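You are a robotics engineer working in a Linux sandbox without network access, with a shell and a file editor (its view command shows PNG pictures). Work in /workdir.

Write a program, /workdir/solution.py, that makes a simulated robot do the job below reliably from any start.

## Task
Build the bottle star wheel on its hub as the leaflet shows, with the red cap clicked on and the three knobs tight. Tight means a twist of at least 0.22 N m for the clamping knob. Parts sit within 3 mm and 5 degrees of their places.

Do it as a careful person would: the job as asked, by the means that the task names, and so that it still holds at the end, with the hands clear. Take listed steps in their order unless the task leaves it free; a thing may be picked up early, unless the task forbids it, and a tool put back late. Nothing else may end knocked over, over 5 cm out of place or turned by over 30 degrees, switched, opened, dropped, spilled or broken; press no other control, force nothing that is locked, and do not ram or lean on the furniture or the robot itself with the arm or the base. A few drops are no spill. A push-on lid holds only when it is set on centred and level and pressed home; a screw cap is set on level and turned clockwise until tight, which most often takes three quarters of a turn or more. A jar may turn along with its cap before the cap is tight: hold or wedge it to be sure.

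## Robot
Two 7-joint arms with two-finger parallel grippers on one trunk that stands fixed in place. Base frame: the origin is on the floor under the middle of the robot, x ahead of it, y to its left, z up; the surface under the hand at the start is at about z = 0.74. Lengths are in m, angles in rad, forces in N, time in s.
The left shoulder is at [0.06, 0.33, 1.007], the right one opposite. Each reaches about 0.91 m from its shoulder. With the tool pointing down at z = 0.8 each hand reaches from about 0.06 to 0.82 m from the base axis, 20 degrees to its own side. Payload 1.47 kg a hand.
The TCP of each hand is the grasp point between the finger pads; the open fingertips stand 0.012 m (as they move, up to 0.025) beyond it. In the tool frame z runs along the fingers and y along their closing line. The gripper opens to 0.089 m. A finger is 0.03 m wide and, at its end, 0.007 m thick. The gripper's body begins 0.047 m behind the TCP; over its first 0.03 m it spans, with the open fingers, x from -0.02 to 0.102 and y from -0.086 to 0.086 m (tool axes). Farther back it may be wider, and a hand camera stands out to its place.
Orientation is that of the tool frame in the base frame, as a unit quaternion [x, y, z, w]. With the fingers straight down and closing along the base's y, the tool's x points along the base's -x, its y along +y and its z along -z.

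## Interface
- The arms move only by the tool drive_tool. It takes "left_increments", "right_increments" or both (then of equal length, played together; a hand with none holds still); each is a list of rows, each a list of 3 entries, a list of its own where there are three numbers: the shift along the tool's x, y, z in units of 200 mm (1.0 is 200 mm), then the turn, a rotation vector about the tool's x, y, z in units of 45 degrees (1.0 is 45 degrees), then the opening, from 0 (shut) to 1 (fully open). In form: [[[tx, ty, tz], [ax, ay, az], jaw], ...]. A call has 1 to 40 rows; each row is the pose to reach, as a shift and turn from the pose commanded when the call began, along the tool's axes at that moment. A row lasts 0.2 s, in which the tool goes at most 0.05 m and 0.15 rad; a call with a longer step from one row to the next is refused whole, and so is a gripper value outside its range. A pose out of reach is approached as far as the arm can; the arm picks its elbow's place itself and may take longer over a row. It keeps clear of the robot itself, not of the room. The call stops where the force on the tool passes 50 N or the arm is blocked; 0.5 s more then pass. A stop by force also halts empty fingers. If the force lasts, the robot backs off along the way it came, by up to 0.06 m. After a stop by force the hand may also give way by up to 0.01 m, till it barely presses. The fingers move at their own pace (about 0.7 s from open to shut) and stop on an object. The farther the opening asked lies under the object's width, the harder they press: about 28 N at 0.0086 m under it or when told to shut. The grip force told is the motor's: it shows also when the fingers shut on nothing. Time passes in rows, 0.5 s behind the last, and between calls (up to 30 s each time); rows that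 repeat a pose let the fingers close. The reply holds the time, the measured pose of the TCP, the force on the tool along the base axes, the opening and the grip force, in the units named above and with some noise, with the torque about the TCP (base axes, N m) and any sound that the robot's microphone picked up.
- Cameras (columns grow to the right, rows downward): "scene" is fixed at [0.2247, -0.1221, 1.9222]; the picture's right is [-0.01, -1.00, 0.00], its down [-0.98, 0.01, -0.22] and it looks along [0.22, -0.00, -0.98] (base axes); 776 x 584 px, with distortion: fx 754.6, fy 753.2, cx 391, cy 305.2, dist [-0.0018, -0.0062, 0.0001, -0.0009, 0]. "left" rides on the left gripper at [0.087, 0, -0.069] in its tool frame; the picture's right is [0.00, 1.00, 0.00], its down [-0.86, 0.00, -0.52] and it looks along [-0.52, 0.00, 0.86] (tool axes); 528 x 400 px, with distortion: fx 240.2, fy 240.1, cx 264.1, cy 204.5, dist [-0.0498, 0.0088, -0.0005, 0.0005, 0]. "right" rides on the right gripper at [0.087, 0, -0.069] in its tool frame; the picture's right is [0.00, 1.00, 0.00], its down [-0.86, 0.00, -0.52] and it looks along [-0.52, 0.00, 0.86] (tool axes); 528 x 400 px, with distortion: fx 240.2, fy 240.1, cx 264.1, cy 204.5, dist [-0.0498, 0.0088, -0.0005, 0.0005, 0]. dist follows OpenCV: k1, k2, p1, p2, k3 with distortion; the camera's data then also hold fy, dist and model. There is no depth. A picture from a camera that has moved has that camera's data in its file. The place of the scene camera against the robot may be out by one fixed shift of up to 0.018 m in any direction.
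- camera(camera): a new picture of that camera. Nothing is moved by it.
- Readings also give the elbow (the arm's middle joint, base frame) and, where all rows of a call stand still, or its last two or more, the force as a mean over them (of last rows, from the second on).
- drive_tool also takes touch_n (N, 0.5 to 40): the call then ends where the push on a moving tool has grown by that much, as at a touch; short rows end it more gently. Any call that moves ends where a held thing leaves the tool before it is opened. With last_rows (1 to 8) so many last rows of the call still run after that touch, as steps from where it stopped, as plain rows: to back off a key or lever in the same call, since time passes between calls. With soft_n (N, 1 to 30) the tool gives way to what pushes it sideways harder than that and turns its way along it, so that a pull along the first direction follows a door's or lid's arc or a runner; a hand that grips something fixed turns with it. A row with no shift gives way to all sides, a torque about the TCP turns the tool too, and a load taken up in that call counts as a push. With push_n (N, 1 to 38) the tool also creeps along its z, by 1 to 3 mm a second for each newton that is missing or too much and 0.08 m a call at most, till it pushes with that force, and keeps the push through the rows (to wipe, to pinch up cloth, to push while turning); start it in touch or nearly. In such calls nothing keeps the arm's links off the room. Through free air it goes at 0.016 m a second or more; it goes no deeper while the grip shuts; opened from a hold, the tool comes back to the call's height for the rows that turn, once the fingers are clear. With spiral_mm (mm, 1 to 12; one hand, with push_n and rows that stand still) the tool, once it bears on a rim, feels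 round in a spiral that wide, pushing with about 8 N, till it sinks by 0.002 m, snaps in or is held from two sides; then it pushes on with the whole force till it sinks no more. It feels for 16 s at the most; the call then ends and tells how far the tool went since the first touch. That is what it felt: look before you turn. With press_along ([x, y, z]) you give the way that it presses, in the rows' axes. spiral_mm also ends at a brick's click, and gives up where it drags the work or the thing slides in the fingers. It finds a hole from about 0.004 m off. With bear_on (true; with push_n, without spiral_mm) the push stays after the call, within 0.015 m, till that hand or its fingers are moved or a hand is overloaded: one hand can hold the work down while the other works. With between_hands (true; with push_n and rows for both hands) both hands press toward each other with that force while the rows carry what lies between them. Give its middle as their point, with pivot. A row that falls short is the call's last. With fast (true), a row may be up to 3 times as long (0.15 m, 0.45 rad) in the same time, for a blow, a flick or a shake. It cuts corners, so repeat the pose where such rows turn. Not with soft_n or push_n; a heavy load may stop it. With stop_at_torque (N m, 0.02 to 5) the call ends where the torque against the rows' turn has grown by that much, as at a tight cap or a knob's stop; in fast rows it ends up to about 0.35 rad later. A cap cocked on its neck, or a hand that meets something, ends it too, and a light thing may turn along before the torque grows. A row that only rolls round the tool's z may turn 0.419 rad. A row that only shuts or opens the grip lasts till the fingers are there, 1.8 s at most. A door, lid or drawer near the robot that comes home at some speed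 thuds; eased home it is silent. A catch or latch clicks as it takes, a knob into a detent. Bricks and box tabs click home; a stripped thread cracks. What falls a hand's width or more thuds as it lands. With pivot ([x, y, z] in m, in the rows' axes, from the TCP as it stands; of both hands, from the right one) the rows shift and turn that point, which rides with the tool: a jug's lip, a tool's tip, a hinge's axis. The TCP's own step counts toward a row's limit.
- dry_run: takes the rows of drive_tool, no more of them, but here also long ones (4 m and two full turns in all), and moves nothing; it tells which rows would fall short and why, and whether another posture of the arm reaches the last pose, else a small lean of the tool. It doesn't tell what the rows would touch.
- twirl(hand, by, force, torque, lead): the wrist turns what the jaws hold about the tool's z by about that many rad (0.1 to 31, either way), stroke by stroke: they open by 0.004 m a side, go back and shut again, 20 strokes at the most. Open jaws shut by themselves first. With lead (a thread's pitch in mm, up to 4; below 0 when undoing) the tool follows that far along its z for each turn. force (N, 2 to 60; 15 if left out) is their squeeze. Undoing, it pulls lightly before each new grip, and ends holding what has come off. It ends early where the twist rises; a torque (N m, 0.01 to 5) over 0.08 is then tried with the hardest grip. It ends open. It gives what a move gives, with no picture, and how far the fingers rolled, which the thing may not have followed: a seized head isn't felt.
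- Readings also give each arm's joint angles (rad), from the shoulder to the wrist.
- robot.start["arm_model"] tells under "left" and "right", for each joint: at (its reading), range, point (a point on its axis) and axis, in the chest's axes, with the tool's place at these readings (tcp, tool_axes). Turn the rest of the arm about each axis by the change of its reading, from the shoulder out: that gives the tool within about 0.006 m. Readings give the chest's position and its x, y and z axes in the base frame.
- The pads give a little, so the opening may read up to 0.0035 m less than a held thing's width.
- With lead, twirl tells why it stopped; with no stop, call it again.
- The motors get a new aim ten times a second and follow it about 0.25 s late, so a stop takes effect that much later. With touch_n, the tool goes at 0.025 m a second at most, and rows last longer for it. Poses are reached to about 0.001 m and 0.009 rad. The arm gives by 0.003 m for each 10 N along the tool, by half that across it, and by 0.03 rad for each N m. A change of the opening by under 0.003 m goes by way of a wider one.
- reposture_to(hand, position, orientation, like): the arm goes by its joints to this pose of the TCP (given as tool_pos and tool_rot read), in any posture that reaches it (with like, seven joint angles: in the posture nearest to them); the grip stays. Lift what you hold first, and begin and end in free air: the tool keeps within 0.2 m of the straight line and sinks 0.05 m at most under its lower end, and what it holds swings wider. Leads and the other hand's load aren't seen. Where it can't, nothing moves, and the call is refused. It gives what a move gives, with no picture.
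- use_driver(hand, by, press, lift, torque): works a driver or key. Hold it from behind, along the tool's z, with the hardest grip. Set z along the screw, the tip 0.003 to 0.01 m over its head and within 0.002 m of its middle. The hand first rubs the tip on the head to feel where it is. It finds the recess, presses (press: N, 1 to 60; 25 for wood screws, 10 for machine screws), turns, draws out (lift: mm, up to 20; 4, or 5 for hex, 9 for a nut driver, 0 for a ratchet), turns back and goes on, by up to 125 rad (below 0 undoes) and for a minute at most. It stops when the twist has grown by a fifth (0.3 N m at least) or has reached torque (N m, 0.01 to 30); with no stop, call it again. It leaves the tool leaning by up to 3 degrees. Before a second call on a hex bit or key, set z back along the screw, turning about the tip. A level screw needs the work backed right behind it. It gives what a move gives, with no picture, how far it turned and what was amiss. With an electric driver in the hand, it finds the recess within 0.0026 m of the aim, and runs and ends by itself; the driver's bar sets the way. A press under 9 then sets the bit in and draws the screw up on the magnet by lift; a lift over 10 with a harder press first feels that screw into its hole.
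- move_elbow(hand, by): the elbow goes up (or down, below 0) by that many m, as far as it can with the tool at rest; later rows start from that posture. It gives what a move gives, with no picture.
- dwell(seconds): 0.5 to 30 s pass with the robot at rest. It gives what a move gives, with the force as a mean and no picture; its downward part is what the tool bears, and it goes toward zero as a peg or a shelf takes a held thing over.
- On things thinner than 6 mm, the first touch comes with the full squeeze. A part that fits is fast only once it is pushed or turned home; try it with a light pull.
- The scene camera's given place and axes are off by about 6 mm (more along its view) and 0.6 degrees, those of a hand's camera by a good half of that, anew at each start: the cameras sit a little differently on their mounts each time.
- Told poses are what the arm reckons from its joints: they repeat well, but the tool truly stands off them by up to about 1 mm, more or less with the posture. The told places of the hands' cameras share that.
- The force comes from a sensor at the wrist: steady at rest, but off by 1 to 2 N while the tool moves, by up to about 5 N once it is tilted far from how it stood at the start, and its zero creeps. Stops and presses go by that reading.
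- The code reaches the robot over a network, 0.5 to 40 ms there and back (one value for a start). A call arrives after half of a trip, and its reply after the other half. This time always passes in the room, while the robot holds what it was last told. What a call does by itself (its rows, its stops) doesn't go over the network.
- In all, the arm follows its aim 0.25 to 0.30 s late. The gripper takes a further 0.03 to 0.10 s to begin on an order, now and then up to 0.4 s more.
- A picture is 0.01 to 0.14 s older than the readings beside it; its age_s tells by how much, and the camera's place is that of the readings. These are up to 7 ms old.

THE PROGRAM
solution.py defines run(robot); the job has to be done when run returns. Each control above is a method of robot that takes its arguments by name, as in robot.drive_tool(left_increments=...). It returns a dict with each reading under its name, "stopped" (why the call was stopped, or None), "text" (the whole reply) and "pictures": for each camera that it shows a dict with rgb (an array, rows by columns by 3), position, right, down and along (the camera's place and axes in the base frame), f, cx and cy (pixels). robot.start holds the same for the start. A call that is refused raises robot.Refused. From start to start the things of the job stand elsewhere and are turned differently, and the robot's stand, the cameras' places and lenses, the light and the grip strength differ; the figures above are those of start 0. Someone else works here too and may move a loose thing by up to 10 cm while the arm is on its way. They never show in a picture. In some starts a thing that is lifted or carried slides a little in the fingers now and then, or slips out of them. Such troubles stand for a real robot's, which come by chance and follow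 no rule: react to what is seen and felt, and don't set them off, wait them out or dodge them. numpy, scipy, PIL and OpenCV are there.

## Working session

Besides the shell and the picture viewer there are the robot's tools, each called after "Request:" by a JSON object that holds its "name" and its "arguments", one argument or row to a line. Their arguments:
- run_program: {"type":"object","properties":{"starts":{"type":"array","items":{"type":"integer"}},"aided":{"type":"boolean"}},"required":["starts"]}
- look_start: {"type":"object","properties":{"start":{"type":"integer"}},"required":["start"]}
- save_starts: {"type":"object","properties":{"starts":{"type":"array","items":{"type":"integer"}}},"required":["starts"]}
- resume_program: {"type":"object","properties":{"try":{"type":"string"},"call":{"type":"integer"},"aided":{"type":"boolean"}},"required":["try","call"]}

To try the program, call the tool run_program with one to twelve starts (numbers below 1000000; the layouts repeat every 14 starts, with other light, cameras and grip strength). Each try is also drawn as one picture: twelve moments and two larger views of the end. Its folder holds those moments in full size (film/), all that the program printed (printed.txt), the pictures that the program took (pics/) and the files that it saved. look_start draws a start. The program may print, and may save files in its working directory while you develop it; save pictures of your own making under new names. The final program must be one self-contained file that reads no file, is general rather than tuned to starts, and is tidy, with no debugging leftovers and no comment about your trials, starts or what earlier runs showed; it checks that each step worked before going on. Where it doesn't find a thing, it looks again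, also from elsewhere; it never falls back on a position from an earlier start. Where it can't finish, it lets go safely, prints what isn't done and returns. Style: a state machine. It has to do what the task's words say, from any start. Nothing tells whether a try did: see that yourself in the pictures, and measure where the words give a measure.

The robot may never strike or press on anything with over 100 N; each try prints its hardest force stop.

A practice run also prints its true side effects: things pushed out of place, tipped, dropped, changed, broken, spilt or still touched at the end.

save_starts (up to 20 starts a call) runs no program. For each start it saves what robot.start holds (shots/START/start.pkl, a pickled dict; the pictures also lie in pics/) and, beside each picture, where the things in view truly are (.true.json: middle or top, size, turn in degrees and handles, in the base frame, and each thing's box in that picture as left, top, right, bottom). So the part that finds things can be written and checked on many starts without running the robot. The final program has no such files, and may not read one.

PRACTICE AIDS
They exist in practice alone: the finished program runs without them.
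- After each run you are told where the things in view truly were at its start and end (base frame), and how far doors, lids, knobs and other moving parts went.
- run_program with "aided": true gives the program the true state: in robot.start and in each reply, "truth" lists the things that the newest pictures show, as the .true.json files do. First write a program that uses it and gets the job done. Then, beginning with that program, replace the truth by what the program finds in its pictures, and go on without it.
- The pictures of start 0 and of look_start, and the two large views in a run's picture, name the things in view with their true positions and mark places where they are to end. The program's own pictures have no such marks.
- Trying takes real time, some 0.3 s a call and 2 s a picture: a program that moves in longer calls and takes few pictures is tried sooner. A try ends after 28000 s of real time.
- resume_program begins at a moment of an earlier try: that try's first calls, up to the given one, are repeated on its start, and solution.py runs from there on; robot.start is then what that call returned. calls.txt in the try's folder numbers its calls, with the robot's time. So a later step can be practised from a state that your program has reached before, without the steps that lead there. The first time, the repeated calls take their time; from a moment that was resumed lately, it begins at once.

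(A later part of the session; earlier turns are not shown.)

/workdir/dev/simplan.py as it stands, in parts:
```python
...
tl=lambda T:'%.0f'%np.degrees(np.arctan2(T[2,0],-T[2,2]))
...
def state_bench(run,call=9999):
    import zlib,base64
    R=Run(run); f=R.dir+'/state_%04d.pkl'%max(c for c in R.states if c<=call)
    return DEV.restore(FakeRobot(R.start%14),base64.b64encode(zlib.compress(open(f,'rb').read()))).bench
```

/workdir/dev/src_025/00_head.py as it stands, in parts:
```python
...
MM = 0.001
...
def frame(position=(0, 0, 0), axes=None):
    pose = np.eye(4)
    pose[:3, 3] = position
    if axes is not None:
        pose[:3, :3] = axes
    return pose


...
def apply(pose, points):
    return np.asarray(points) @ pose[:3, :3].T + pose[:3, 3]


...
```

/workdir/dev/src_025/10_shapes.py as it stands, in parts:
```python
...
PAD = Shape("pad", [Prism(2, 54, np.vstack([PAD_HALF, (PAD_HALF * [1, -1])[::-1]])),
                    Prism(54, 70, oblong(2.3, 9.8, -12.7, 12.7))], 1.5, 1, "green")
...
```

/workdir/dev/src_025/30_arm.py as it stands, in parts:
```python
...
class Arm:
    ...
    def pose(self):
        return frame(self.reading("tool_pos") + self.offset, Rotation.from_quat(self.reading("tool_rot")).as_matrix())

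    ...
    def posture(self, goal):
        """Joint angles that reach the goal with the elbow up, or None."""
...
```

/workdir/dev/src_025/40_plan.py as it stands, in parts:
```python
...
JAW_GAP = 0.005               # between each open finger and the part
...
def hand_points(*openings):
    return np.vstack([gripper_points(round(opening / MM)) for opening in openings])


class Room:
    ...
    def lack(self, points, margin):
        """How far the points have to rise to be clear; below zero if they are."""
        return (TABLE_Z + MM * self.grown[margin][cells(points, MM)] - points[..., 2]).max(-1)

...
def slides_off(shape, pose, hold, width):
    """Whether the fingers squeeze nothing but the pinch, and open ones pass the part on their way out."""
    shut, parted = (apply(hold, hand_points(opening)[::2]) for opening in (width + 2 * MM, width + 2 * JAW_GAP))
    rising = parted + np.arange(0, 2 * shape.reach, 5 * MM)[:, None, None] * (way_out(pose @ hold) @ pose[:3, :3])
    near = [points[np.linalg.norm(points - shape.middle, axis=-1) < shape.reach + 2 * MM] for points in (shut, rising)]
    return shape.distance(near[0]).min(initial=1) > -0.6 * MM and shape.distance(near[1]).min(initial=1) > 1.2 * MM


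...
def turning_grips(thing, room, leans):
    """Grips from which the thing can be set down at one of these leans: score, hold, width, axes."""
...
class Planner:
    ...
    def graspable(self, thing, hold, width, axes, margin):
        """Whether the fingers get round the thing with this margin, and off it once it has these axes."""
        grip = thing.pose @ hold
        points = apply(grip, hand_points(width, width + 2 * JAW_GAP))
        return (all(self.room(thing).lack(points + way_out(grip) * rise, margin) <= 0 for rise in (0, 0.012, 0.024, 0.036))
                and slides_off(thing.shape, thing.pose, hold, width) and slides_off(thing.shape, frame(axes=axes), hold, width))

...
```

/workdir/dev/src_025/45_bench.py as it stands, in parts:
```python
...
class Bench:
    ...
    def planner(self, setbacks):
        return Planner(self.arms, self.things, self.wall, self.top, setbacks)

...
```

```bash
cd /workdir; cat dev/src/50_build.py
```

```text
# ---------------------------------------------------------------- the state machine

MOST_SETBACKS = 10     # since a part was last fitted
MOST_MOVES = 30        # likewise
MOST_SURVEYS = 10
PAD_MIDDLE = frame((0, 0, 0.018))     # where the fingers squeeze a part, along the tool's axes
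KNOB_TORQUE = 0.35     # N m, safely over the 0.22 that count as tight
KNOB_PITCH = 1.5       # mm


def grip_doubt(tool, pose, spreads):
    """A prior for a held thing, from spreads along and about the tool's axes in mm and degrees."""
    back, lever = tool[:3, :3].T, (tool @ PAD_MIDDLE - pose)[:3, 3]
    link = np.block([[back, back @ np.cross(lever, np.eye(3))], [np.zeros((3, 3)), back]])
    return link.T @ np.diag(1 / (np.array(spreads) * ([MM] * 3 + [DEG] * 3)) ** 2) @ link


class Builder:
    """Each state is a method that does one step, checks it and returns the next state."""

    def __init__(self, robot):
        self.bench = Bench(robot)
        self.plan = self.load = self.source = None     # the move in hand, the part held, and where it lay
        self.surveys = self.setbacks = self.moves = 0

    @property
    def arm(self):
        return self.bench.arms[0]

    def run(self, state):
        while state:
            try:
                DEV.note("==", state.__name__)  #dev
                state = state()
            except Exception as trouble:
                DEV.note("TROUBLE", trouble, "" if isinstance(trouble, Trouble) else _tb.format_exc())  #dev
                print(f"Setback: {trouble}.")
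                self.setbacks += 1
                state = self.recover

    # -- finding and choosing

    def survey(self):
        if self.surveys == MOST_SURVEYS:
            return self.finish
        self.surveys += 1
        self.bench.survey(self.surveys - 1)
        return self.examine

    def examine(self):
        """A close look at each part that is doubtful or not upright, and wherever a missing one may be."""
        bench = self.bench
        for thing in [thing for thing in bench.things if thing.loose and thing.shape in SMALL]:
            if thing in bench.things and (thing.merit < SURE or lean(thing.pose) > 12 * DEG):
                DEV.note("examine", thing.shape.name, thing.pose, thing.merit)  #dev
                bench.find_again(thing)
        for spot in bench.unsure[:6]:
            if bench.missing(SMALL):
                DEV.note("examine spot", spot, [s.name for s in bench.missing(SMALL)])  #dev
                bench.inspect(np.r_[spot, TABLE_Z])
        DEV.things("KNOWN", bench.things)  #dev
        return self.survey if bench.missing(PARTS) and self.surveys == 1 else self.choose

    def choose(self):
        bench, self.plan = self.bench, None
        DEV.snapshot(self)  #dev
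        seats, self.moves = bench.seats(), self.moves + 1
        if not seats or self.moves > MOST_MOVES or len(bench.fitted) >= STOP_AFTER:
            return self.finish
        parts = [thing for thing in bench.things if thing.loose and thing.shape is seats[0].shape]
        if not parts:
            return self.survey
        for thing, seat in product(parts, seats):
            if seat.bears(thing) and thing.merit > SURE and thing.shape not in (CAP, KNOB):
                return self.fitted(thing, seat)
        self.plan = bench.planner(self.setbacks).next_move(seats)
        DEV.note("PLAN", self.plan.arm.hand, self.plan.thing.shape.name, self.plan.thing.pose, "->", self.plan.goal, "seat" if self.plan.seat else "table", "w", self.plan.width * 1e3, "droop", self.plan.droop / DEG, "tool", self.plan.thing.pose @ self.plan.hold, "tilt", np.degrees(np.arcsin((self.plan.thing.pose @ self.plan.hold)[2, 0])))  #dev
        return self.approach

    def fitted(self, thing, seat):
        self.bench.count_as_fitted(thing, seat)
        self.plan, self.setbacks, self.moves = None, 0, 0
        return self.uncover if thing.shape is PLATE and self.source is not None else self.choose

    def uncover(self):
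        """A star plate may have hidden the riser that it lay on."""
        if self.bench.missing([RISER, RISER]):
            self.bench.inspect(self.source[:3, 3], large=[RISER, RISER])
        return self.choose

    # -- taking a part

    def approach(self):
        """Goes over the part and makes sure of its place."""
        bench, plan = self.bench, self.plan
        arm, thing = plan.arm, plan.thing
        bench.use(arm)
        arm.jaw = (plan.opening + 0.03) / FULL_OPEN
        beside, *across = plan.lookout
        bench.travel(arm, beside, then=across + line(across[-1], thing.pose @ plan.hold, 0.02, 0.1) + plan.way)
        views, others = [arm.look()], bench.others(thing)
        if arm.drive(across + across[-1:]):
            raise Trouble(f"the hand met something over the {thing.shape.name}")
        views.append(arm.look())
        fits = [fit(thing.shape, thing.pose @ about("z", turn * DEG), views, others, doubt(3, 0.7, 5), (8, 4, 2))
                for turn in (range(-30, 30, 10) if thing.shape is DISC else [0])]
        pose = max(fits, key=lambda entry: entry[1])[0]
        score, change = merit(thing.shape, pose, views[1:], others), twist_to(thing.pose, pose)
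        DEV.note("  seen", change * 1e3, score, np.array([entry[1] for entry in fits]))  #dev
        if score < 0.33:
            raise Trouble(f"the {thing.shape.name} is not where it was")
        thing.pose = pose
        lack = bench.room(thing).lack(apply(pose @ plan.hold, hand_points(plan.opening)), 0)
        as_planned = np.linalg.norm(change[:3]) < 0.005 and abs(change[5]) < 15 * DEG and lack < 2 * MM
        return self.grip if as_planned else self.choose

    def grip(self):
        plan, arm = self.plan, self.arm
        grip = plan.thing.pose @ plan.hold
        way = way_out(grip)
        arm.slide(shifted(grip, way * (arm.aim[2, 3] - grip[2, 3]) / way[2]), 0.01, rest=1, jaw=plan.opening)
        stopped = arm.slide(grip, 0.005, rest=1, touch_n=6)
        if plan.thing.shape is WASHER and plan.hold[2, 3] > fingertip(plan.width) and not stopped:
            arm.slide(shifted(grip, -UP * 0.006), 0.001, touch_n=3)     # it lies flat: down to what it lies on
        if stopped and arm.pose[2, 3] > grip[2, 3] + 1.5 * MM:
            DEV.feel("  blocked", arm, stopped)  #dev
            raise Trouble(f"the fingers met something on the way down to the {plan.thing.shape.name}")
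        arm.set_jaws(0)
        DEV.feel("  gripped", arm, stopped)  #dev
        if not -0.005 < arm.opening - plan.width < 0.0045:
            raise Trouble(f"the fingers did not close on the {plan.thing.shape.name} as they should")
        landed = inverse(grip) @ arm.pose
        plan.hold = plan.hold @ frame(landed[:3, 3] * (1, 0, 1))
        self.load, self.source, self.bench.rig.heard = plan.thing, plan.thing.pose, ""
        if plan.thing.shape in (CAP, KNOB) and plan.seat and plan.seat.bears(plan.thing, plan.seat.entry):
            return self.press_cap if plan.thing.shape is CAP else self.screw_knob
        return self.tip_plate if plan.thing.shape is PLATE else self.lift

    def lift(self):
        plan, arm = self.plan, self.arm
        self.carry(line(arm.aim, shifted(arm.aim, UP * 0.03), 0.008, 0.1))
        self.measure_hold(arm.look(), (0.6, 0.5, 0.6, 0.4, 1.2, 0.7))
        return self.align if plan.seat else self.set_down

    def carry(self, path, **options):
        stopped = self.arm.drive(path + path[-1:], **options)
        if stopped:
            DEV.feel("  carry", self.arm, stopped)  #dev
            raise Trouble(f"the {self.load.shape.name} was held up or lost on its way")

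    def measure_hold(self, view, spreads=(0.3, 0.3, 0.4, 0.2, 0.5, 0.4)):
        """Finds how the part sits in the fingers; it may have slid or turned there."""
        plan, shape = self.plan, self.load.shape
        if self.arm.opening < plan.width - 0.006:
            raise Trouble(f"the {shape.name} slipped out of the fingers")
        held = inverse(plan.hold)
        guesses = [(view.tool @ held, spreads, 0.1)]
        guesses += [(shifted(view.tool @ PAD_MIDDLE @ about("y", turn * DEG) @ inverse(PAD_MIDDLE) @ held, -UP * drop * MM),
                     (2, 0.5, 4, 0.5, 10, 1.5), 0) for drop, turn in product((0, 6), (0, -15, 15))]
        found = []
        for guess, widths, bonus in guesses:
            pose, score = fit(shape, guess, [view], (), grip_doubt(view.tool, guess, widths), (6, 3, 2))
            found.append((score + bonus, pose))
            if found[0][0] > 0.72:
                break
        score, pose = max(found, key=lambda entry: entry[0])
        DEV.note("  hold", twist_to(held, inverse(view.tool) @ pose) * 1e3, np.array([entry[0] for entry in found]))  #dev
        if score < 0.3:
            raise Trouble(f"the {shape.name} does not show in the fingers")
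        self.load.pose, plan.hold = pose, inverse(pose) @ view.tool

    # -- setting a part down on the table

    def set_down(self):
        bench, plan, arm, thing = self.bench, self.plan, self.arm, self.load
        above = shifted(plan.goal, UP * 0.02) @ plan.hold
        bench.travel(arm, above, plan.points(), thing, then=[plan.goal @ plan.hold])
        with suppress(Trouble):
            self.measure_hold(arm.look())
        arm.slide(shifted(plan.goal, UP * 0.008) @ plan.hold, 0.01)
        stopped = arm.slide(shifted(plan.goal, -UP * 0.01) @ plan.hold, 0.002, touch_n=3)
        DEV.feel("  landed", arm, stopped)  #dev
        DEV.note("  above table", (arm.pose @ inverse(plan.hold))[2, 3] * 1e3 - plan.goal[2, 3] * 1e3)  #dev
        thing.moves += 1
        thing.pose = plan.goal
        if lean(thing.pose) > 12 * DEG:
            return self.look_again
        self.let_go()
        views, others = [arm.look()], bench.others(thing)
        pose = fit(thing.shape, thing.pose, views, others, doubt(3, 0.5, 15, 0.7), (8, 4, 2))[0]
        score = merit(thing.shape, pose, views, others)
        DEV.note("  set down", twist_to(thing.pose, pose) * 1e3, score)  #dev
        if score < SURE:
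            return self.look_again
        thing.pose = pose
        return self.choose

    def let_go(self):
        """Opens the fingers, and rises until they are clear of everything."""
        arm, self.load = self.arm, None
        arm.set_jaws(max(self.plan.opening, arm.opening))
        lack = self.bench.room().lack(apply(arm.aim, hand_points(self.plan.opening + 0.03)), 8)
        arm.slide(shifted(arm.aim, UP * max(lack + 0.012, 0.035)), 0.012)
        arm.drive([arm.aim] * 2, jaw=self.plan.opening + 0.03)

    # -- fitting a small part

    def align(self):
        """Brings the part over its seat."""
        bench, plan, arm = self.bench, self.plan, self.arm
        above = shifted(plan.goal, UP * (plan.seat.entry - plan.seat.drop + 0.008)) @ plan.hold
        bench.travel(arm, above, plan.points(), self.load, then=line(above, plan.goal @ plan.hold, 0.02, 0.1))
        return self.insert

    def insert(self):
        """Measures the part and its seat in one picture, and lowers it; if it sticks, feels its way."""
        bench, plan, arm, shape = self.bench, self.plan, self.arm, self.load.shape
        depth = plan.seat.entry - plan.seat.drop
        for attempt in range(4):
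            view = arm.look()
            self.measure_hold(view)
            correction = bench.correction([view], self.load)
            entry, goal = (correction @ shifted(plan.goal, UP * rise) @ plan.hold for rise in (depth + 0.003, 0))
            arm.settle(entry)
            stopped = arm.slide(shifted(arm.aim, (goal - entry)[:3, 3]), 0.004, rest=1, touch_n=8)
            DEV.feel("  inserted", arm, stopped)  #dev
            DEV.note("  short", twist_to(goal, arm.pose) * 1e3)  #dev
            allowed = {CAP: 0.007, KNOB: 0.009}.get(shape, 0.002)
            if arm.pose[2, 3] - goal[2, 3] > allowed and shape is not WASHER:
                if arm.pose[2, 3] - goal[2, 3] < depth - 0.006:
                    arm.push(18, 8, soft_n=3)
                elif attempt:
                    arm.push(10, 2, spiral_mm=3)
                DEV.note("  short", twist_to(goal, arm.pose) * 1e3)  #dev
            seated = arm.pose[2, 3] - goal[2, 3] < allowed + 0.001
            if seated and shape is WASHER:
                self.measure_hold(arm.look())
                seated = lean(self.load.pose) < 8 * DEG and self.load.pose[2, 3] < plan.goal[2, 3] + 0.005
            if seated:
                return {CAP: self.press_cap, KNOB: self.screw_knob}.get(shape, self.release)
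            self.carry(line(arm.aim, shifted(arm.aim, UP * (entry[2, 3] + 0.005 - arm.aim[2, 3])), 0.006, 0.1))
        raise Trouble(f"the {shape.name} does not go onto its seat")

    def release(self):
        self.plan.thing.pose = frame(self.plan.seat.pose[:3, 3], self.plan.goal[:3, :3])
        self.let_go()
        return self.check

    def press_cap(self):
        """Presses the cap until it clicks; if no click is heard, a light pull tells whether it is fast."""
        arm = self.arm
        for newtons in (25, 35):
            arm.push(newtons, 8)
            if any(sound in self.bench.rig.heard for sound in ("snap", "click")):
                return self.release
        if arm.slide(shifted(arm.aim, UP * 0.005), 0.001, touch_n=5):
            return self.release
        raise Trouble("the red cap did not click on")

    def screw_knob(self):
        """Turns the knob till it is tight and down on its seat; if it binds higher up, backs it off."""
        plan, arm, seat = self.plan, self.arm, self.plan.seat.pose[:3, 3]
        plan.thing.pose, self.load, by = shifted(plan.goal, UP * 0.005), None, 10.4
        for _ in range(12):
            stopped = self.bench.rig.call("twirl", hand=arm.hand, by=by, force=20, torque=KNOB_TORQUE, lead=np.copysign(KNOB_PITCH, by))
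            DEV.feel("  twirled", arm, stopped)  #dev
            arm.aim, by = arm.pose, 10.4
            arm.drive([arm.aim] * 2, jaw=plan.width + 0.018)
            top = tool_down(seat + UP * KNOB.height, heading(arm.pose) + np.pi)
            if "rose to the torque" in (stopped or ""):
                if self.feel_down_to(top) < 0.003:
                    self.let_go()
                    return self.fitted(plan.thing, plan.seat)
                by = -2 * np.pi
            arm.settle(shifted(top, UP * (fingertip(plan.width) - 0.0055)), 0.6 * MM)
        raise Trouble("the knob does not come tight on its seat")

    def feel_down_to(self, top):
        """How much higher than this pose the shut fingertips meet something."""
        arm, opening, touch = self.arm, self.arm.opening, shifted(top, UP * fingertip(0))
        arm.slide(shifted(touch, UP * 0.016), 0.008, rest=1)
        arm.set_jaws(0)
        stopped = arm.slide(shifted(touch, -UP * 0.004), 0.0015, touch_n=4)
        height = arm.pose[2, 3] - touch[2, 3]
        DEV.feel("  felt top %.1f" % (height * 1e3), arm, stopped)  #dev
        arm.slide(shifted(touch, UP * 0.016), 0.008, rest=1)
        arm.set_jaws(opening)
        return height

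    def check(self):
        """Sees that the part sits on its seat."""
        bench, thing = self.bench, self.plan.thing
        views, others = [self.arm.look()], bench.others(thing)
        for closer in (False, True):
            views = bench.views_round(thing.middle) if closer else views
            expected = bench.correction(views, thing) @ thing.pose
            pose = fit(thing.shape, expected, views, others, doubt(0.7, 1, 10, 2), (5, 3, 2))[0]
            score, error = merit(thing.shape, pose, views, others), twist_to(expected, pose)
            DEV.note("  CHECK", thing.shape.name, error * 1e3, score)  #dev
            if score > 0.33 and np.linalg.norm(error[:3]) < 0.0025 and np.linalg.norm(error[3:5]) < 4 * DEG:
                return self.fitted(thing, self.plan.seat)
        raise Trouble(f"the {thing.shape.name} does not sit on its seat")

    # -- fitting a star plate

    def measure_swivel(self, swivels=None):
        """Finds how the plate sits in the fingers; gives how far it has swivelled there, if that shows."""
        plan, view, found = self.plan, self.arm.look(), []
        if self.arm.opening < 0.015:
            raise Trouble("the star plate slipped out of the fingers")
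        for swivel in swivels or range(0, int(95 - plan.droop / DEG), 8):
            guess = view.tool @ inverse(plan.hold) @ drooped(swivel * DEG)
            found.append(fit(PLATE, guess, [view], (), grip_doubt(view.tool, guess, (4, 1, 4, 1, 8, 2)), (24, 12, 6, 3, 2)))
            if found[-1][1] > 0.55:
                break
        pose, score = max(found, key=lambda entry: entry[1])
        hold = inverse(pose) @ view.tool
        swivel = turn_of((hold @ inverse(plan.hold))[:3, :3])[1]
        DEV.note("  swivel", swivel / DEG, twist_to(plan.hold, drooped(swivel) @ hold) * 1e3, np.array([entry[1] for entry in found]), "op", self.arm.opening * 1e3)  #dev
        if score < 0.3:
            return None
        self.load.pose, plan.hold = pose, drooped(swivel) @ hold
        return swivel

    def on_stud_tops(self):
        return shifted(self.plan.goal, UP * (TABLE_Z + STUD_TOP - self.plan.goal[2, 3]))

    def lay_plate(self, level, prop, least):
        """Brings the hanging plate over a place, sees how steeply it hangs, and levels it there on its prop."""
        bench, plan, arm = self.bench, self.plan, self.arm
        down, points = levelling(level, plan.hold, plan.droop, least, prop), hanging_points(plan.hold, plan.droop)
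        over = shifted(down[0], UP * max(0, bench.room(self.load).height(down[0], points, 0) - down[0][2, 3]))
        bench.travel(arm, over, points, self.load, 0, line(over, down[0], 0.025, 0.1) + down, 0.6)
        for _ in range(3):
            swivel = self.measure_swivel()
            swivel = max(least, 85 * DEG - plan.droop if swivel is None else swivel + 5 * DEG)
            down = levelling(level, plan.hold, plan.droop, swivel, prop)
            over = shifted(down[0], UP * max(0, over[2, 3] - down[0][2, 3]))
            self.carry(line(arm.aim, over, 0.012, 0.06))
            if not arm.drive(line(over, down[0], 0.005, 0.1) + down[:1], touch_n=8):
                return arm.drive(down + down[-1:], touch_n=12)
            DEV.feel("  plate met", arm)  #dev
            self.carry(line(arm.aim, over, 0.01, 0.1))
        raise Trouble("the star plate meets something on its way down")

    def tip_plate(self):
        self.carry(tipping(self.bench.room(self.load), self.source, self.plan.hold, self.plan.droop))
        self.measure_swivel()
        return self.level_plate

    def level_plate(self):
        stopped = self.lay_plate(self.on_stud_tops(), STUD_CIRCLE, 60 * DEG - self.plan.droop)
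        if stopped:
            DEV.feel("  levelling", self.arm, stopped)  #dev
            raise Trouble("the star plate does not come level on the studs")
        return self.lower_plate

    def lower_plate(self):
        plan, arm = self.plan, self.arm
        for attempt in range(4):
            if self.measure_swivel((0, 4, -4, 8)) is None:
                raise Trouble("the star plate does not show in the fingers")
            entry, goal = shifted(self.on_stud_tops(), UP * MM) @ plan.hold, plan.goal @ plan.hold
            arm.settle(entry)
            stopped = arm.slide(shifted(arm.aim, (goal - entry)[:3, 3]), 0.004, rest=1, touch_n=12)
            DEV.feel("  lowered", arm, stopped)  #dev
            DEV.note("  short", twist_to(goal, arm.pose) * 1e3)  #dev
            if arm.pose[2, 3] < (goal[2, 3] + 0.005 if attempt < 2 else entry[2, 3] - 0.016):
                return self.release
            self.carry(line(arm.aim, shifted(arm.aim, UP * (entry[2, 3] - arm.aim[2, 3])), 0.004, 0.1))
        raise Trouble("the star plate does not go onto the studs")

    # -- setbacks and the end

    def recover(self):
        """Frees the hand, and goes on with a new look at the part that was being handled."""
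        if self.load:
            with suppress(Trouble):
                self.arm.set_jaws(0)
            if self.arm.opening > 0.002:
                return self.put_back
            self.load.pose, self.load = self.arm.pose @ inverse(self.plan.hold), None
        if self.setbacks > MOST_SETBACKS:
            return self.finish
        return self.look_again if self.plan else self.survey

    def put_back(self):
        """Returns the part to where it lay; a second time, or a plate on the studs, it lowers it in place."""
        plan, arm, thing = self.plan, self.arm, self.load
        source, self.source = self.source, None
        thing.pose = arm.pose @ inverse(plan.hold)
        if source is not None and thing.shape is not PLATE:
            plan.goal, plan.seat = source, None
            return self.set_down
        if source is not None and not plan.seat.bears(thing, plan.seat.entry + 0.01):
            self.lay_plate(source, PLATE.radius, 0)
        else:
            self.load = None
            arm.slide(shifted(arm.aim, UP * (TABLE_Z - arm.aim[2, 3])), 0.005, touch_n=5)
        thing.pose = arm.pose @ inverse(plan.hold)
        return self.look_again

    def look_again(self):
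        """Looks for the part round where it was last, and then over the whole table."""
        thing, fell = self.plan.thing, self.plan.thing.middle[2] > TABLE_Z + 0.06
        self.let_go()
        self.plan = None
        self.bench.find_again(thing)
        lost = self.bench.missing([thing.shape] * PARTS.count(thing.shape))
        return self.survey if lost or fell and thing.shape is PLATE else self.choose

    def finish(self):
        """Takes the hands out of the way, and tells how things stand."""
        bench = self.bench
        with suppress(Trouble):
            if self.plan:
                self.let_go()
        for arm in bench.arms:
            with suppress(Trouble):
                bench.park(arm)
        left = Counter(shape.name for shape in PARTS) - Counter(thing.shape.name for thing in bench.fitted)
        print("Not fitted: " + ", ".join(f"{count} x {name}" for name, count in left.items()) if left else "The star wheel is built.")


def run(robot):
    builder = Builder(robot)
    builder.run(builder.survey)
```

```bash
cd /workdir; ls runs | tr '\n' ' '; echo; grep -H "TROUBLE" runs/02[015]_*/log.txt runs/017_*/log.txt | cut -c1-170 | head -70; cat dev/mk.sh; cat dev/x_drop.py
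```

```text
002_start13 003_start0 004_start0 005_start0 006_start1 007_start0 008_start0 009_start0 010_start0 011_start14 011_start15 012_start14 013_start14 014_start16 014_start17 014_start18 014_start19 014_start20 014_start21 014_start22 014_start23 014_start24 014_start25 014_start26 014_start27 015_start16 016_start16 016_start18 016_start19 017_start15 017_start16 017_start18 017_start19 017_start20 018_start16 019_start28 019_start31 019_start35 019_start36 019_start37 019_start38 019_start39 019_start40 019_start41 020_start42 020_start45 020_start47 020_start49 020_start50 020_start52 020_start54 021_start44 021_start51 021_start53 021_start55 021_start56 021_start63 021_start68 022_start0 023_start0 024_start0 025_start70 025_start71 025_start74 025_start79 025_start81 025_start82 025_start83 026_start16 026_start17 026_start19 026_start20 026_start21 026_start22 026_start24 
runs/020_start42/log.txt:391 688 TROUBLE there is no way to fit a pad 
runs/020_start42/log.txt:483 835 TROUBLE there is no way to fit a pad 
runs/020_start42/log.txt:575 990 TROUBLE there is no way to fit a pad 
runs/020_start49/log.txt:522 909 TROUBLE there is no way to fit a pad 
runs/020_start49/log.txt:734 1292 TROUBLE there is no way to fit a pad 
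runs/020_start49/log.txt:946 1679 TROUBLE there is no way to fit a pad 
runs/020_start52/log.txt:472 813 TROUBLE the clamp disc does not go onto its seat 
runs/020_start52/log.txt:521 916 TROUBLE the clamp disc does not go onto its seat 
runs/020_start54/log.txt:384 664 TROUBLE the right arm did not arrive: there is no way there 
runs/020_start54/log.txt:395 682 TROUBLE the right arm did not arrive: there is no way there 
runs/020_start54/log.txt:408 703 TROUBLE the right arm did not arrive: there is no way there 
runs/020_start54/log.txt:469 800 TROUBLE the right arm did not arrive: there is no way there 
runs/020_start54/log.txt:480 816 TROUBLE the right arm did not arrive: there is no way there 
runs/020_start54/log.txt:493 837 TROUBLE the right arm did not arrive: there is no way there 
runs/020_start54/log.txt:545 919 TROUBLE the right arm did not arrive: there is no way there 
runs/020_start54/log.txt:558 940 TROUBLE the right arm did not arrive: there is no way there 
runs/020_start54/log.txt:571 962 TROUBLE the right arm did not arrive: there is no way there 
runs/020_start54/log.txt:582 979 TROUBLE the right arm did not arrive: there is no way there 
runs/020_start54/log.txt:595 1000 TROUBLE the right arm did not arrive: there is no way there 
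runs/021_start44/log.txt:182 317 TROUBLE the fingers did not close on the spacer as they should 
runs/021_start51/log.txt:99 150 TROUBLE the left camera could not be set up 
runs/021_start51/log.txt:276 456 TROUBLE the star plate was held up or lost on its way 
runs/021_start51/log.txt:409 696 TROUBLE there is no way to fit a spacer 
runs/021_start53/log.txt:174 337 TROUBLE the star plate was held up or lost on its way 
runs/021_start53/log.txt:287 561 TROUBLE the star plate was held up or lost on its way 
runs/021_start53/log.txt:352 678 TROUBLE the right arm did not arrive: it fell short 
runs/021_start53/log.txt:466 878 TROUBLE there is no way to fit a spacer 
runs/021_start55/log.txt:243 430 TROUBLE the right arm did not arrive: there is no way there 
runs/021_start55/log.txt:348 611 TROUBLE the hand met something over the pad 
runs/021_start55/log.txt:360 641 TROUBLE the hand met something over the pad 
runs/021_start55/log.txt:372 672 TROUBLE the hand met something over the pad 
runs/021_start55/log.txt:382 695 TROUBLE the right arm did not arrive: it fell short 
runs/021_start55/log.txt:394 720 TROUBLE the hand met something over the pad 
runs/021_start56/log.txt:164 315 TROUBLE the right arm did not arrive: stopped in row 15 (right hand): the force on the tool passed its limit at 51 N (the readings are fr
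runs/021_start56/log.txt:289 538 TROUBLE the knob does not show in the fingers 
runs/021_start56/log.txt:356 664 TROUBLE the right arm did not arrive: there is no way there 
runs/021_start56/log.txt:568 992 TROUBLE there is no way to fit a pad 
runs/021_start56/log.txt:760 1326 TROUBLE the hand met something over the red cap 
runs/021_start56/log.txt:773 1352 TROUBLE the left arm did not arrive: it fell short 
runs/021_start63/log.txt:168 303 TROUBLE the right arm did not arrive: stopped in row 8 (right hand): the held thing left the tool; the commanded pose is now the measured
runs/021_start63/log.txt:256 460 TROUBLE the spacer is not where it was 
runs/021_start63/log.txt:600 964 TROUBLE the washer is not where it was 
runs/021_start63/log.txt:613 988 TROUBLE the washer is not where it was 
runs/021_start68/log.txt:179 314 TROUBLE reposture_to was refused: it found no way there; nothing moved 
runs/021_start68/log.txt:207 367 TROUBLE reposture_to was refused: it found no way there; nothing moved 
runs/021_start68/log.txt:235 419 TROUBLE reposture_to was refused: it found no way there; nothing moved 
runs/021_start68/log.txt:263 470 TROUBLE reposture_to was refused: it found no way there; nothing moved 
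runs/021_start68/log.txt:291 522 TROUBLE reposture_to was refused: it found no way there; nothing moved 
runs/021_start68/log.txt:451 782 TROUBLE there is no way to fit a spacer 
runs/025_start71/log.txt:564 910 TROUBLE the knob was held up or lost on its way 
runs/025_start79/log.txt:265 450 TROUBLE the star plate is not where it was 
runs/017_start19/log.txt:529 1064 TROUBLE the knob did not stay where it was set down
runs/017_start19/log.txt:542 1089 TROUBLE the fingers met something on the way down to the knob
runs/017_start19/log.txt:555 1116 TROUBLE the fingers met something on the way down to the knob
runs/017_start19/log.txt:568 1141 TROUBLE the fingers met something on the way down to the knob
#!/bin/bash
# mk.sh [STOP_AFTER] [state.pkl] : dev build.  mk.sh final : build without dev lines
cd /workdir
if [ "$1" = final ]; then cat dev/src/*.py | grep -v '#dev$' | sed 's/ or len(bench.fitted) >= STOP_AFTER//' > solution.py
else
cat dev/src/*.py dev/devhooks.py > solution.py
echo "STOP_AFTER = ${1:-99}; MOST_SETBACKS = ${TROUBLES:-4}; MOST_SURVEYS = ${SURVEYS:-3}" >> solution.py
python3 - "$2" "$3" >> solution.py <<'PY'
import sys,zlib,base64
blob=base64.b64encode(zlib.compress(open(sys.argv[1],'rb').read())).decode() if sys.argv[1] else None
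print(f'BLOB = {blob!r}')
if sys.argv[2]: print(open(sys.argv[2]).read())
else: print('''
def run(robot):
    b = DEV.restore(robot, BLOB) if BLOB else Builder(robot)
    try: b.run(b.choose if BLOB else b.survey)
    except Exception:
        DEV.note("CRASH", _tb.format_exc()); print("CRASH", _tb.format_exc()[-600:])
    print("fitted", len(b.bench.fitted), "real %.0f cpu %.0f" % (_time.time() - DEV.t0, _time.process_time()))
''')
PY
fi
python3 -m py_compile solution.py && echo built $(wc -l < solution.py)
# experiment: let go of parts in mid-carry to practise the recovery
class X: b=None; rows=None; todo=None; state=''; last=None
_drive=Arm.drive
def _dropping(self,path,jaw=None,**options):
    b=X.b
    if b.load is None: X.last=None
    elif X.state in ('lift','align','set_down','tip_plate','level_plate') and 'touch_n' not in options:
        if X.last is not b.load:
            X.last=b.load; X.rows=int(X.rng.integers(3,30 if b.load.shape is PLATE else 18)) if b.load.shape in X.todo else None
        if X.rows is not None:
            if X.rows<len(path):
                _drive(self,path[:max(1,X.rows)],jaw,**options); X.rows=None; X.todo.remove(b.load.shape)
                DEV.feel('DROP '+b.load.shape.name+' in '+X.state,self)
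                _drive(self,[self.aim]*2,self.opening+0.012); _drive(self,[self.aim],0)
                return 'the held thing left the tool'
            X.rows-=len(path)
    return _drive(self,path,jaw,**options)
Arm.drive=_dropping
_note=DEV.note
def _noting(*a):
    if a[0]=='==': X.state=a[1]
    _note(*a)
DEV.note=_noting
def run(robot):
    b=X.b=DEV.restore(robot,BLOB) if BLOB else Builder(robot)
    X.rng=np.random.default_rng(SEED+int(abs(sum(robot.start['right_joint angles'])+sum(robot.start['left_tool_pos']))*1e4))
    X.todo=[s for s,p in CHANCES if X.rng.random()<p]; DEV.note('TODO',[s.name for s in X.todo])
    try: b.run(b.choose if BLOB else b.survey)
    except Exception:
        DEV.note("CRASH", _tb.format_exc()); print("CRASH", _tb.format_exc()[-600:])
    print("fitted", len(b.bench.fitted), "real %.0f cpu %.0f" % (_time.time() - DEV.t0, _time.process_time()))
SEED=0; CHANCES=[(PLATE,.3),(SPACER,.7),(PAD,.7),(DISC,.7),(CAP,1),(WASHER,1),(WASHER,.5),(KNOB,.8)]
```

```bash
cd /workdir; cat dev/simplan.py dev/rv.py dev/ed.py dev/prep.sh; cat dev/devhooks.py
```

```text
_n=__name__; __name__='x'; exec(open('/workdir/dev/replay.py').read()); __name__=_n
class FakeRobot:
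    def __init__(s,L): s.start=pickle.load(open(f'/workdir/shots/{L}/start.pkl','rb'))
def bench_of(L):
    f=[f for f in glob.glob('/workdir/dev/cache/r_*.pkl') if int(f[-6:-4])%14==L][0]; T,top,wall=pickle.load(open(f,'rb'))
    b=Bench(FakeRobot(L)); b.things=[Thing(SHAPES[n],p,l,m) for n,p,l,m in T]; b.top,b.wall=top,wall; return b
tl=lambda T:'%.0f'%np.degrees(np.arctan2(T[2,0],-T[2,2]))
def simulate(L,b=None,stop=None):
    b=b or bench_of(L); out=[]; T0=time.time()
    while len(out)<45:
        seats=b.seats()
        if not seats or seats[0].shape is stop: break
        if not any(t.loose and t.shape is seats[0].shape for t in b.things): out.append('MISSING '+seats[0].shape.name); break
        t0=time.time()
        try: plan=b.planner(0).next_move(seats)
        except Trouble as e: out.append('FAIL '+str(e)+str([show(t.pose).round() for t in b.things if t.loose and t.shape is seats[0].shape])); break
        t=plan.thing; b.arms.sort(key=lambda a:a is not plan.arm)
        d=f'{plan.arm.hand[0].upper()}:{t.shape.name.split()[-1]}'
        if t.shape is PLATE:
            d+='(D%.0f psi%.0f%s)'%(plan.droop/DEG,heading(plan.goal)/DEG,' out' if plan.hold[0,0]>0 else '')
            if lean(t.pose)<2*DEG and t.pose[2,3]>0.752 and b.missing([RISER]*2): b.things.append(Thing(RISER,upright((*t.pose[:2,3],TABLE_Z))))
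        elif not plan.seat: d+='[%.0f>%.0f w%.0f tilt %s>%s %s to %s]'%(lean(t.pose)/DEG,lean(plan.goal)/DEG,plan.width/MM,tl(t.pose@plan.hold),tl(plan.goal@plan.hold),(t.middle[:2]*100).round().astype(int),(plan.goal[:2,3]*100).round().astype(int))
        elif t.shape is PAD: d+='%.0f'%(plan.width/MM)
        if time.time()-t0>4: d+='<%.0fs>'%(time.time()-t0)
        out.append(d)
        if plan.seat: t.pose=plan.goal; b.count_as_fitted(t,plan.seat)
        else: t.pose=plan.goal; t.moves+=1
    print(L," ".join(o for o in out if "(" in o or "FAIL" in o or "MISS" in o or "<" in o or '[' in o),len(out),'%.0fs'%(time.time()-T0),flush=True); return b
if __name__=='__main__':
  for L in map(int,sys.argv[1:]): simulate(L)
def state_bench(run,call=9999):
    import zlib,base64
    R=Run(run); f=R.dir+'/state_%04d.pkl'%max(c for c in R.states if c<=call)
    return DEV.restore(FakeRobot(R.start%14),base64.b64encode(zlib.compress(open(f,'rb').read()))).bench
exec(open('/workdir/dev/ld.py').read())
SHAPES={x.name:x for x in LARGE+SMALL}
HUBS={0:(.53,-.15),3:(.53,-.15),4:(.53,-.15),1:(.53,-.25),2:(.53,-.05),7:(.53,-.05),10:(.53,-.05),5:(.58,0),6:(.58,-.2),13:(.58,-.2),8:(.58,-.05),9:(.53,0),11:(.48,-.1),12:(.63,-.15)}
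class Run:
    def __init__(s,name):
        s.dir=glob.glob(f'/workdir/runs/{name}')[0]; s.start=int(s.dir.split('start')[-1]); s.hub=upright((*HUBS[s.start%14],0.74))
        fs=[f for f in glob.glob(s.dir+'/pics/*.png') if not f.split('/')[-1].startswith('000')]; fs.sort(key=lambda f:int(f.split('/')[-1].split('_')[0]))
        s.log=open(s.dir+'/log.txt').read().split('\n'); s.meta={}
        try:
            with open(s.dir+'/views.txt') as f: s.meta={int(l.split()[0]):np.array(l.split()[1:],float) for l in f}
        except OSError: pass
        calls=sorted(s.meta) or [int(l.split()[0]) for l in open(s.dir+'/calls.txt') if 'camera' in l]
        s.files=dict(zip(calls,fs[len(fs)-len(calls):])); s.mounts={h:CAMERA for h in HANDS}
        s.states=sorted(int(f[-8:-4]) for f in glob.glob(s.dir+'/state_*.pkl'))
    def view(s,call,opening=0.0889):
        f=s.files[call]; p=json.load(open(f[:-4]+'.json')); p['rgb']=cv2.imread(f)[...,::-1]
        v=View(p,f[:-4].split('_')[-1],s.meta[call][0] if call in s.meta else opening,s.mounts,s.meta[call][1:4] if call in s.meta else 0); v.call=call; return v
    def state(s,call):
        st=pickle.load(open(s.dir+'/state_%04d.pkl'%max(c for c in s.states if c<=call),'rb')); th=[]
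        for n,p,l,m,mv in st['things']: th.append(Thing(SHAPES[n],p,l,m)); th[-1].pose=p
        st['T']=th; st['F']=[th[i] for i in st['fitted']]; return st
    def lines(s,word): return [(int(l.split()[0]),l) for l in s.log if word in l]
H,S,V,F,A,P,B,U=['/workdir/dev/src/'+n+'.py' for n in '00_head 10_shapes 20_vision 25_finder 30_arm 40_plan 45_bench 50_build'.split()]
def sub(path, old, new):
    s=open(path).read()
    assert s.count(old)==1, (path, s.count(old), old[:60])
    open(path,'w').write(s.replace(old,new))
def between(path,a,b,new):
    s=open(path).read(); assert s.count(a)==1,(path,a,s.count(a)); i=s.index(a); j=s.index(b,i) if b else len(s)
    open(path,'w').write(s[:i]+new+s[j:])
#!/bin/bash
# prep.sh script args... : split args over two processes
export OMP_NUM_THREADS=1 OPENBLAS_NUM_THREADS=1; cd /workdir; s=$1; shift; a=(); b=(); i=0
for x in "$@"; do if (( i++ % 2 )); then b+=($x); else a+=($x); fi; done
python3 $s "${a[@]}" > /tmp/o1 2>&1 & python3 $s "${b[@]}" > /tmp/o2 2>&1; wait; cat /tmp/o1 /tmp/o2 | tr -s ' '


# ---- dev hooks (not in the final program)
import pickle as _pickle, time as _time, base64 as _b64, zlib as _zlib, traceback as _tb
np.set_printoptions(precision=2, suppress=True, linewidth=220)
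def _show(T): return np.r_[T[:3, 3] * 1000, np.degrees([heading(T), lean(T)])].round(1)
class _Dev:
    calls = 0; clock = 0; log = None; t0 = _time.time()
    def fmt(self, a):
        if isinstance(a, np.ndarray) and a.shape == (4, 4): return ' '.join(str(_show(a)).split())
        if isinstance(a, np.ndarray): return ' '.join(str(a).split())
        if isinstance(a, (float, np.floating)): return '%.3g' % a
        return str(a)
    def note(self, *a):
        if self.log is None: self.log = open('log.txt', 'w')
        self.log.write('%d %.0f ' % (self.calls, self.clock) + ' '.join(self.fmt(x) for x in a) + '\n'); self.log.flush()
    def things(self, tag, things):
        for t in things: self.note(tag, t.shape.name, t.pose, t.merit)
    def called(self, rig, control, arm=None):
        self.calls += 1
        if arm:
            with open('views.txt', 'a') as f: f.write(' '.join(map(str, [self.calls, arm.opening, *arm.offset, *arm.joints])) + '\n')
        if control != 'camera':
            r = rig.readings; self.clock = r['clock']
            extra = [l[:400] for l in r['text'].split('\n') if l.strip() and 'joints allow' not in l and 'stops so far' not in l and not l.startswith(('left_', 'right_', 'clock', 'chest', 'stopped in'))]
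            if extra: self.note('    TEXT', control, extra, [k for k in r if 'joints allow' not in k and not k.startswith(('left_', 'right_', 'clock', 'chest', 'stopped', 'text', 'pictures'))])
    def feel(self, tag, arm, why=None):
        self.note(tag, arm.pose[:3, 3] * 1e3, 'F', arm.reading('contact_force'), 'Tq', arm.reading('wrist_torque'), 'op %.1f' % (arm.opening * 1e3), arm.reading('grasp_force'), why and why[:90])
    def snapshot(self, b):
        be = b.bench; idx = lambda t: be.things.index(t)
        s = dict(things=[(t.shape.name, t.pose, t.loose, t.merit, t.moves) for t in be.things], fitted=[idx(t) for t in be.fitted], wall=np.packbits(be.wall), top=np.packbits(be.top),
                 mounts=dict(be.rig.mounts), arms=[(a.hand, a.aim, a.jaw, a.offset) for a in be.arms], calls=self.calls, unsure=be.unsure,
                 start={k: be.rig.robot.start[k] for k in ('arm_model', 'chest position', 'chest axes')}, extra={k: v for k, v in vars(b).items() if isinstance(v, (int, float, bool))})
        _pickle.dump(s, open('state_%04d.pkl' % self.calls, 'wb'))
    def restore(self, robot, blob):
        s = _pickle.loads(_zlib.decompress(_b64.b64decode(blob)))
        for k, v in s['start'].items(): robot.start[k] = v
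        b = Builder(robot); be = b.bench; shapes = {x.name: x for x in LARGE + SMALL}
        for n, p, l, m, mv in s['things']:
            be.things.append(Thing(shapes[n], p, l, m)); be.things[-1].moves = mv; be.things[-1].pose = p
        be.fitted += [be.things[i] for i in s['fitted']]
        un = lambda x: np.unpackbits(x)[:be.wall.size].reshape(be.wall.shape) > 0
        be.wall, be.top, be.unsure = un(s['wall']), un(s['top']), s['unsure']
        be.ready = True; be.rig.mounts.update(s['mounts']); by = {a.hand: a for a in be.arms}
        be.arms[:] = [by[a[0]] for a in s['arms']]
        for h, aim, jaw, off in s['arms']: by[h].aim, by[h].jaw, by[h].offset = aim, jaw, off
        vars(b).update(s['extra']); self.calls = s['calls']
        return b
DEV = _Dev()
```

```bash
cd /workdir; dev/mk.sh final; grep -n "PLAN\|TROUBLE\|DROP\|recheck\|small" runs/026_start16/log.txt | cut -d: -f2- | awk '$1>=700' | cut -c1-200 | head -60
```

```text
built 2235
741 1238 small pad [426.5 136.7 750.5 -89.8 90. ] 0.689
741 1238 small red cap [ 403.1 -347.3 740.3 -1.8 0. ] 0.679
741 1238 small washer [329.5 -20.4 757.8 4.2 0. ] 0.712
741 1238 small washer [329.5 -73.6 757.5 -1.6 0. ] 0.737
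741 1238 small washer [329.3 32.8 757.9 -0.5 0. ] 0.656
741 1238 small knob [ 409.1 -141.7 739.9 28.5 0. ] 0.508
741 1238 small knob [ 427.6 -217. 739.7 -8. 0. ] 0.505
741 1238 small knob [ 302.7 -424.8 742.8 15.2 0. ] 0.537
749 1270 small pad [427.4 136.2 749.7 -89.8 90. ] 0.713
749 1270 PLAN right pad [427.4 136.2 749.7 -89.8 90. ] -> [427. 129.9 752.7 -89.8 90. ] table w 20.3 droop 0 tool [ 459.4 145.1 773.1 -179.8 160.2] tilt 0.0034
773 1311 small pad [426.2 134.5 749.8 -90.1 90. ] 0.715
773 1311 PLAN right pad [426.2 134.5 749.8 -90.1 90. ] -> [427. 130.1 752.7 -90.1 90. ] table w 20.3 droop 0 tool [458.3 143.1 773.2 179.9 160.3] tilt 0.00229
797 1356 small pad [426.2 135.9 749.3 -89.8 90. ] 0.695
797 1356 PLAN right pad [426.2 135.9 749.3 -89.8 90. ] -> [427. 129.9 752.7 -89.8 90. ] table w 20.3 droop 0 tool [ 458.2 144.5 772.8 -179.8 160.9] tilt 0.00467
822 1402 small pad [426.8 135.3 749.7 -88.7 90. ] 0.695
822 1402 PLAN right pad [426.8 135.3 749.7 -88.7 90. ] -> [492.7 113.2 752.7 61.3 90. ] table w 20.3 droop 0 tool [ 458.6 144.7 773.1 -178.7 160.5] tilt 0.000342
834 1430 TROUBLE the right arm did not arrive: stopped in row 15 (right hand): the held thing left the tool; the commanded pose is now the measured one 
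844 1446 small pad [ 453.5 243.4 750.4 -122.9 90. ] 0.72
844 1446 PLAN left pad [ 453.5 243.4 750.4 -122.9 90. ] -> [427. 131.7 752.7 -92.9 90. ] table w 20.3 droop 0 tool [483.5 234.5 773.8 -32.9 160.3] tilt -0.00599
870 1502 small pad [426.5 135.6 750.8 -93.3 90. ] 0.835
870 1502 PLAN left pad [426.5 135.6 750.8 -93.3 90. ] -> [427.1 132. 752.7 -93.3 90. ] table w 20.3 droop 0 tool [457. 143.1 774. -3.3 159.3] tilt 0.00212
892 1544 small pad [426.2 136.9 751.1 -93.4 90. ] 0.838
892 1544 PLAN left pad [426.2 136.9 751.1 -93.4 90. ] -> [427.1 132.1 752.7 -93.4 90. ] table w 20.3 droop 0 tool [456.7 144.3 774.4 -3.4 159.3] tilt -0.001
914 1586 small pad [426.7 136.4 751.3 -94.1 90. ] 0.847
914 1586 TROUBLE there is no way to fit a pad 
975 1660 small pad [426.9 136.3 751.3 -94.1 90. ] 0.797
975 1660 small red cap [ 403.1 -346.5 740. 0.9 0. ] 0.823
975 1660 small washer [329.1 -20.2 758.1 6.1 0. ] 0.706
975 1660 small washer [329.3 -73.3 758.5 -0.3 0. ] 0.673
975 1660 small washer [329.2 32.8 757.2 5. 0. ] 0.676
975 1660 small knob [ 408.6 -141.9 740.6 28.7 0. ] 0.479
975 1660 small knob [ 426.9 -216.2 740.5 -7.4 0. ] 0.511
975 1660 small knob [ 302.7 -424.1 741. 16.2 0. ] 0.589
982 1689 small pad [427.4 135.5 750.5 -94.2 90. ] 0.712
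982 1689 PLAN right pad [427.4 135.5 750.5 -94.2 90. ] -> [427.1 132.6 752.7 -94.2 90. ] table w 20.3 droop 0 tool [458. 142.3 773.8 -4.2 159.6] tilt -0.00627
1005 1727 small pad [428. 137.1 749.8 -94.2 90. ] 0.714
1005 1727 PLAN left pad [428. 137.1 749.8 -94.2 90. ] -> [427.5 135.7 752.7 -99.4 90. ] table w 20.3 droop 0 tool [460.9 144.5 775.6 -9.4 155.3] tilt -14.1
1031 1778 small pad [ 426.7 140.6 751.1 -100.8 90. ] 0.821
1031 1778 PLAN left pad [ 426.7 140.6 751.1 -100.8 90. ] -> [ 427.6 136.5 752.7 -100.8 90. ] table w 20.3 droop 0 tool [457.9 143.9 774.4 -10.8 159.4] tilt 0.011
1053 1820 small pad [ 427.8 140.3 750.9 -101. 90. ] 0.808
1053 1820 PLAN left pad [ 427.8 140.3 750.9 -101. 90. ] -> [ 427.6 136.7 752.7 -101. 90. ] table w 20.3 droop 0 tool [459. 143.6 774.2 -11. 159.4] tilt 0.00781
1075 1862 small pad [ 428.2 141.9 750.8 -101.4 90. ] 0.806
1075 1862 PLAN left pad [ 428.2 141.9 750.8 -101.4 90. ] -> [ 427.7 136.9 752.7 -101.4 90. ] table w 20.3 droop 0 tool [459.4 145. 774.1 -11.4 159.4] tilt 0.00739
1097 1904 small pad [ 427.9 139.8 751.2 -101.4 90. ] 0.804
1097 1904 PLAN left pad [ 427.9 139.8 751.2 -101.4 90. ] -> [ 427.7 136.9 752.7 -101.4 90. ] table w 20.3 droop 0 tool [459.1 142.8 774.5 -11.4 159.4] tilt 0.00973
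1119 1946 small pad [ 427.2 140.5 750.9 -101.5 90. ] 0.799
1119 1946 TROUBLE there is no way to fit a pad 
1183 2019 small pad [ 427.5 140.6 751.1 -101.5 90. ] 0.741
1183 2019 small red cap [ 403.1 -346.3 740.1 1.8 0. ] 0.749
1183 2019 small washer [329.6 -20.7 757.3 10.5 0. ] 0.679
1183 2019 small washer [329.7 -74.1 756.7 -1.3 0. ] 0.764
1183 2019 small washer [329.4 32.7 757.7 3.4 0. ] 0.639
1183 2019 small knob [ 409.2 -142.5 739.1 29.1 0. ] 0.475
1183 2019 small knob [ 427.4 -216.6 740.8 -6.9 0. ] 0.488
1183 2019 small knob [ 302.6 -424.5 742.1 16.5 0. ] 0.544
1191 2049 small pad [ 427.8 139.7 750.3 -101.5 90. ] 0.69
1191 2049 PLAN right pad [ 427.8 139.7 750.3 -101.5 90. ] -> [ 427.7 137. 752.7 -101.5 90. ] table w 20.3 droop 0 tool [461. 142.1 773.6 168.5 159.9] tilt 0.0109
1216 2090 small pad [ 429. 146.5 753.4 -102.2 90. ] 0.458
1216 2090 PLAN right pad [ 429. 146.5 753.4 -102.2 90. ] -> [ 462. 130. 740. -101.4 0. ] table w 20.3 droop 0 tool [473.4 136.8 772.1 -11.4 150. ] tilt -30
1221 2102 TROUBLE the pad is not where it was 
```

```bash
cd /workdir; cat > /tmp/f1.py <<'EOF'
_n=__name__; __name__='x'; exec(open('/workdir/dev/simplan.py').read())
b=state_bench('026_start16',1053); P=b.planner(0)
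t=[t for t in b.things if t.loose and t.shape is PAD][0]
print(t.pose.round(3))
room=P.room(t)
grips=sorted(turning_grips(t,room,(0,)),key=lambda g:-g[0])
print(len(grips))
for g in grips[:20]:
    T=t.pose@g[1]
    print('%.1f w%.0f'%(g[0],g[2]/MM), tl(T), g[1][:3,3].round(4), [a.hand for a in b.arms if a.posture(T) is not None], P.graspable(t,*g[1:],2), [room.lack(apply(T,hand_points(g[2],g[2]+2*JAW_GAP)),2).round(4)], slides_off(PAD,t.pose,g[1],g[2]), slides_off(PAD,frame(axes=g[3]),g[1],g[2]))
EOF
python3 /tmp/f1.py
```

```text
[[-0.18 -0.07  0.98  0.43]
 [-0.92 -0.34 -0.19  0.14]
 [ 0.35 -0.94  0.    0.75]
 [ 0.    0.    0.    1.  ]]
3
-1.5 w8 -45 [ 0.01 -0.02  0.07] ['left'] False [np.float64(0.0622)] True True
-1.5 w8 45 [ 0.01 -0.02  0.07] [] False [np.float64(0.0622)] True True
-1.7 w8 60 [ 0.01 -0.02  0.08] [] False [np.float64(0.1579)] True True
```

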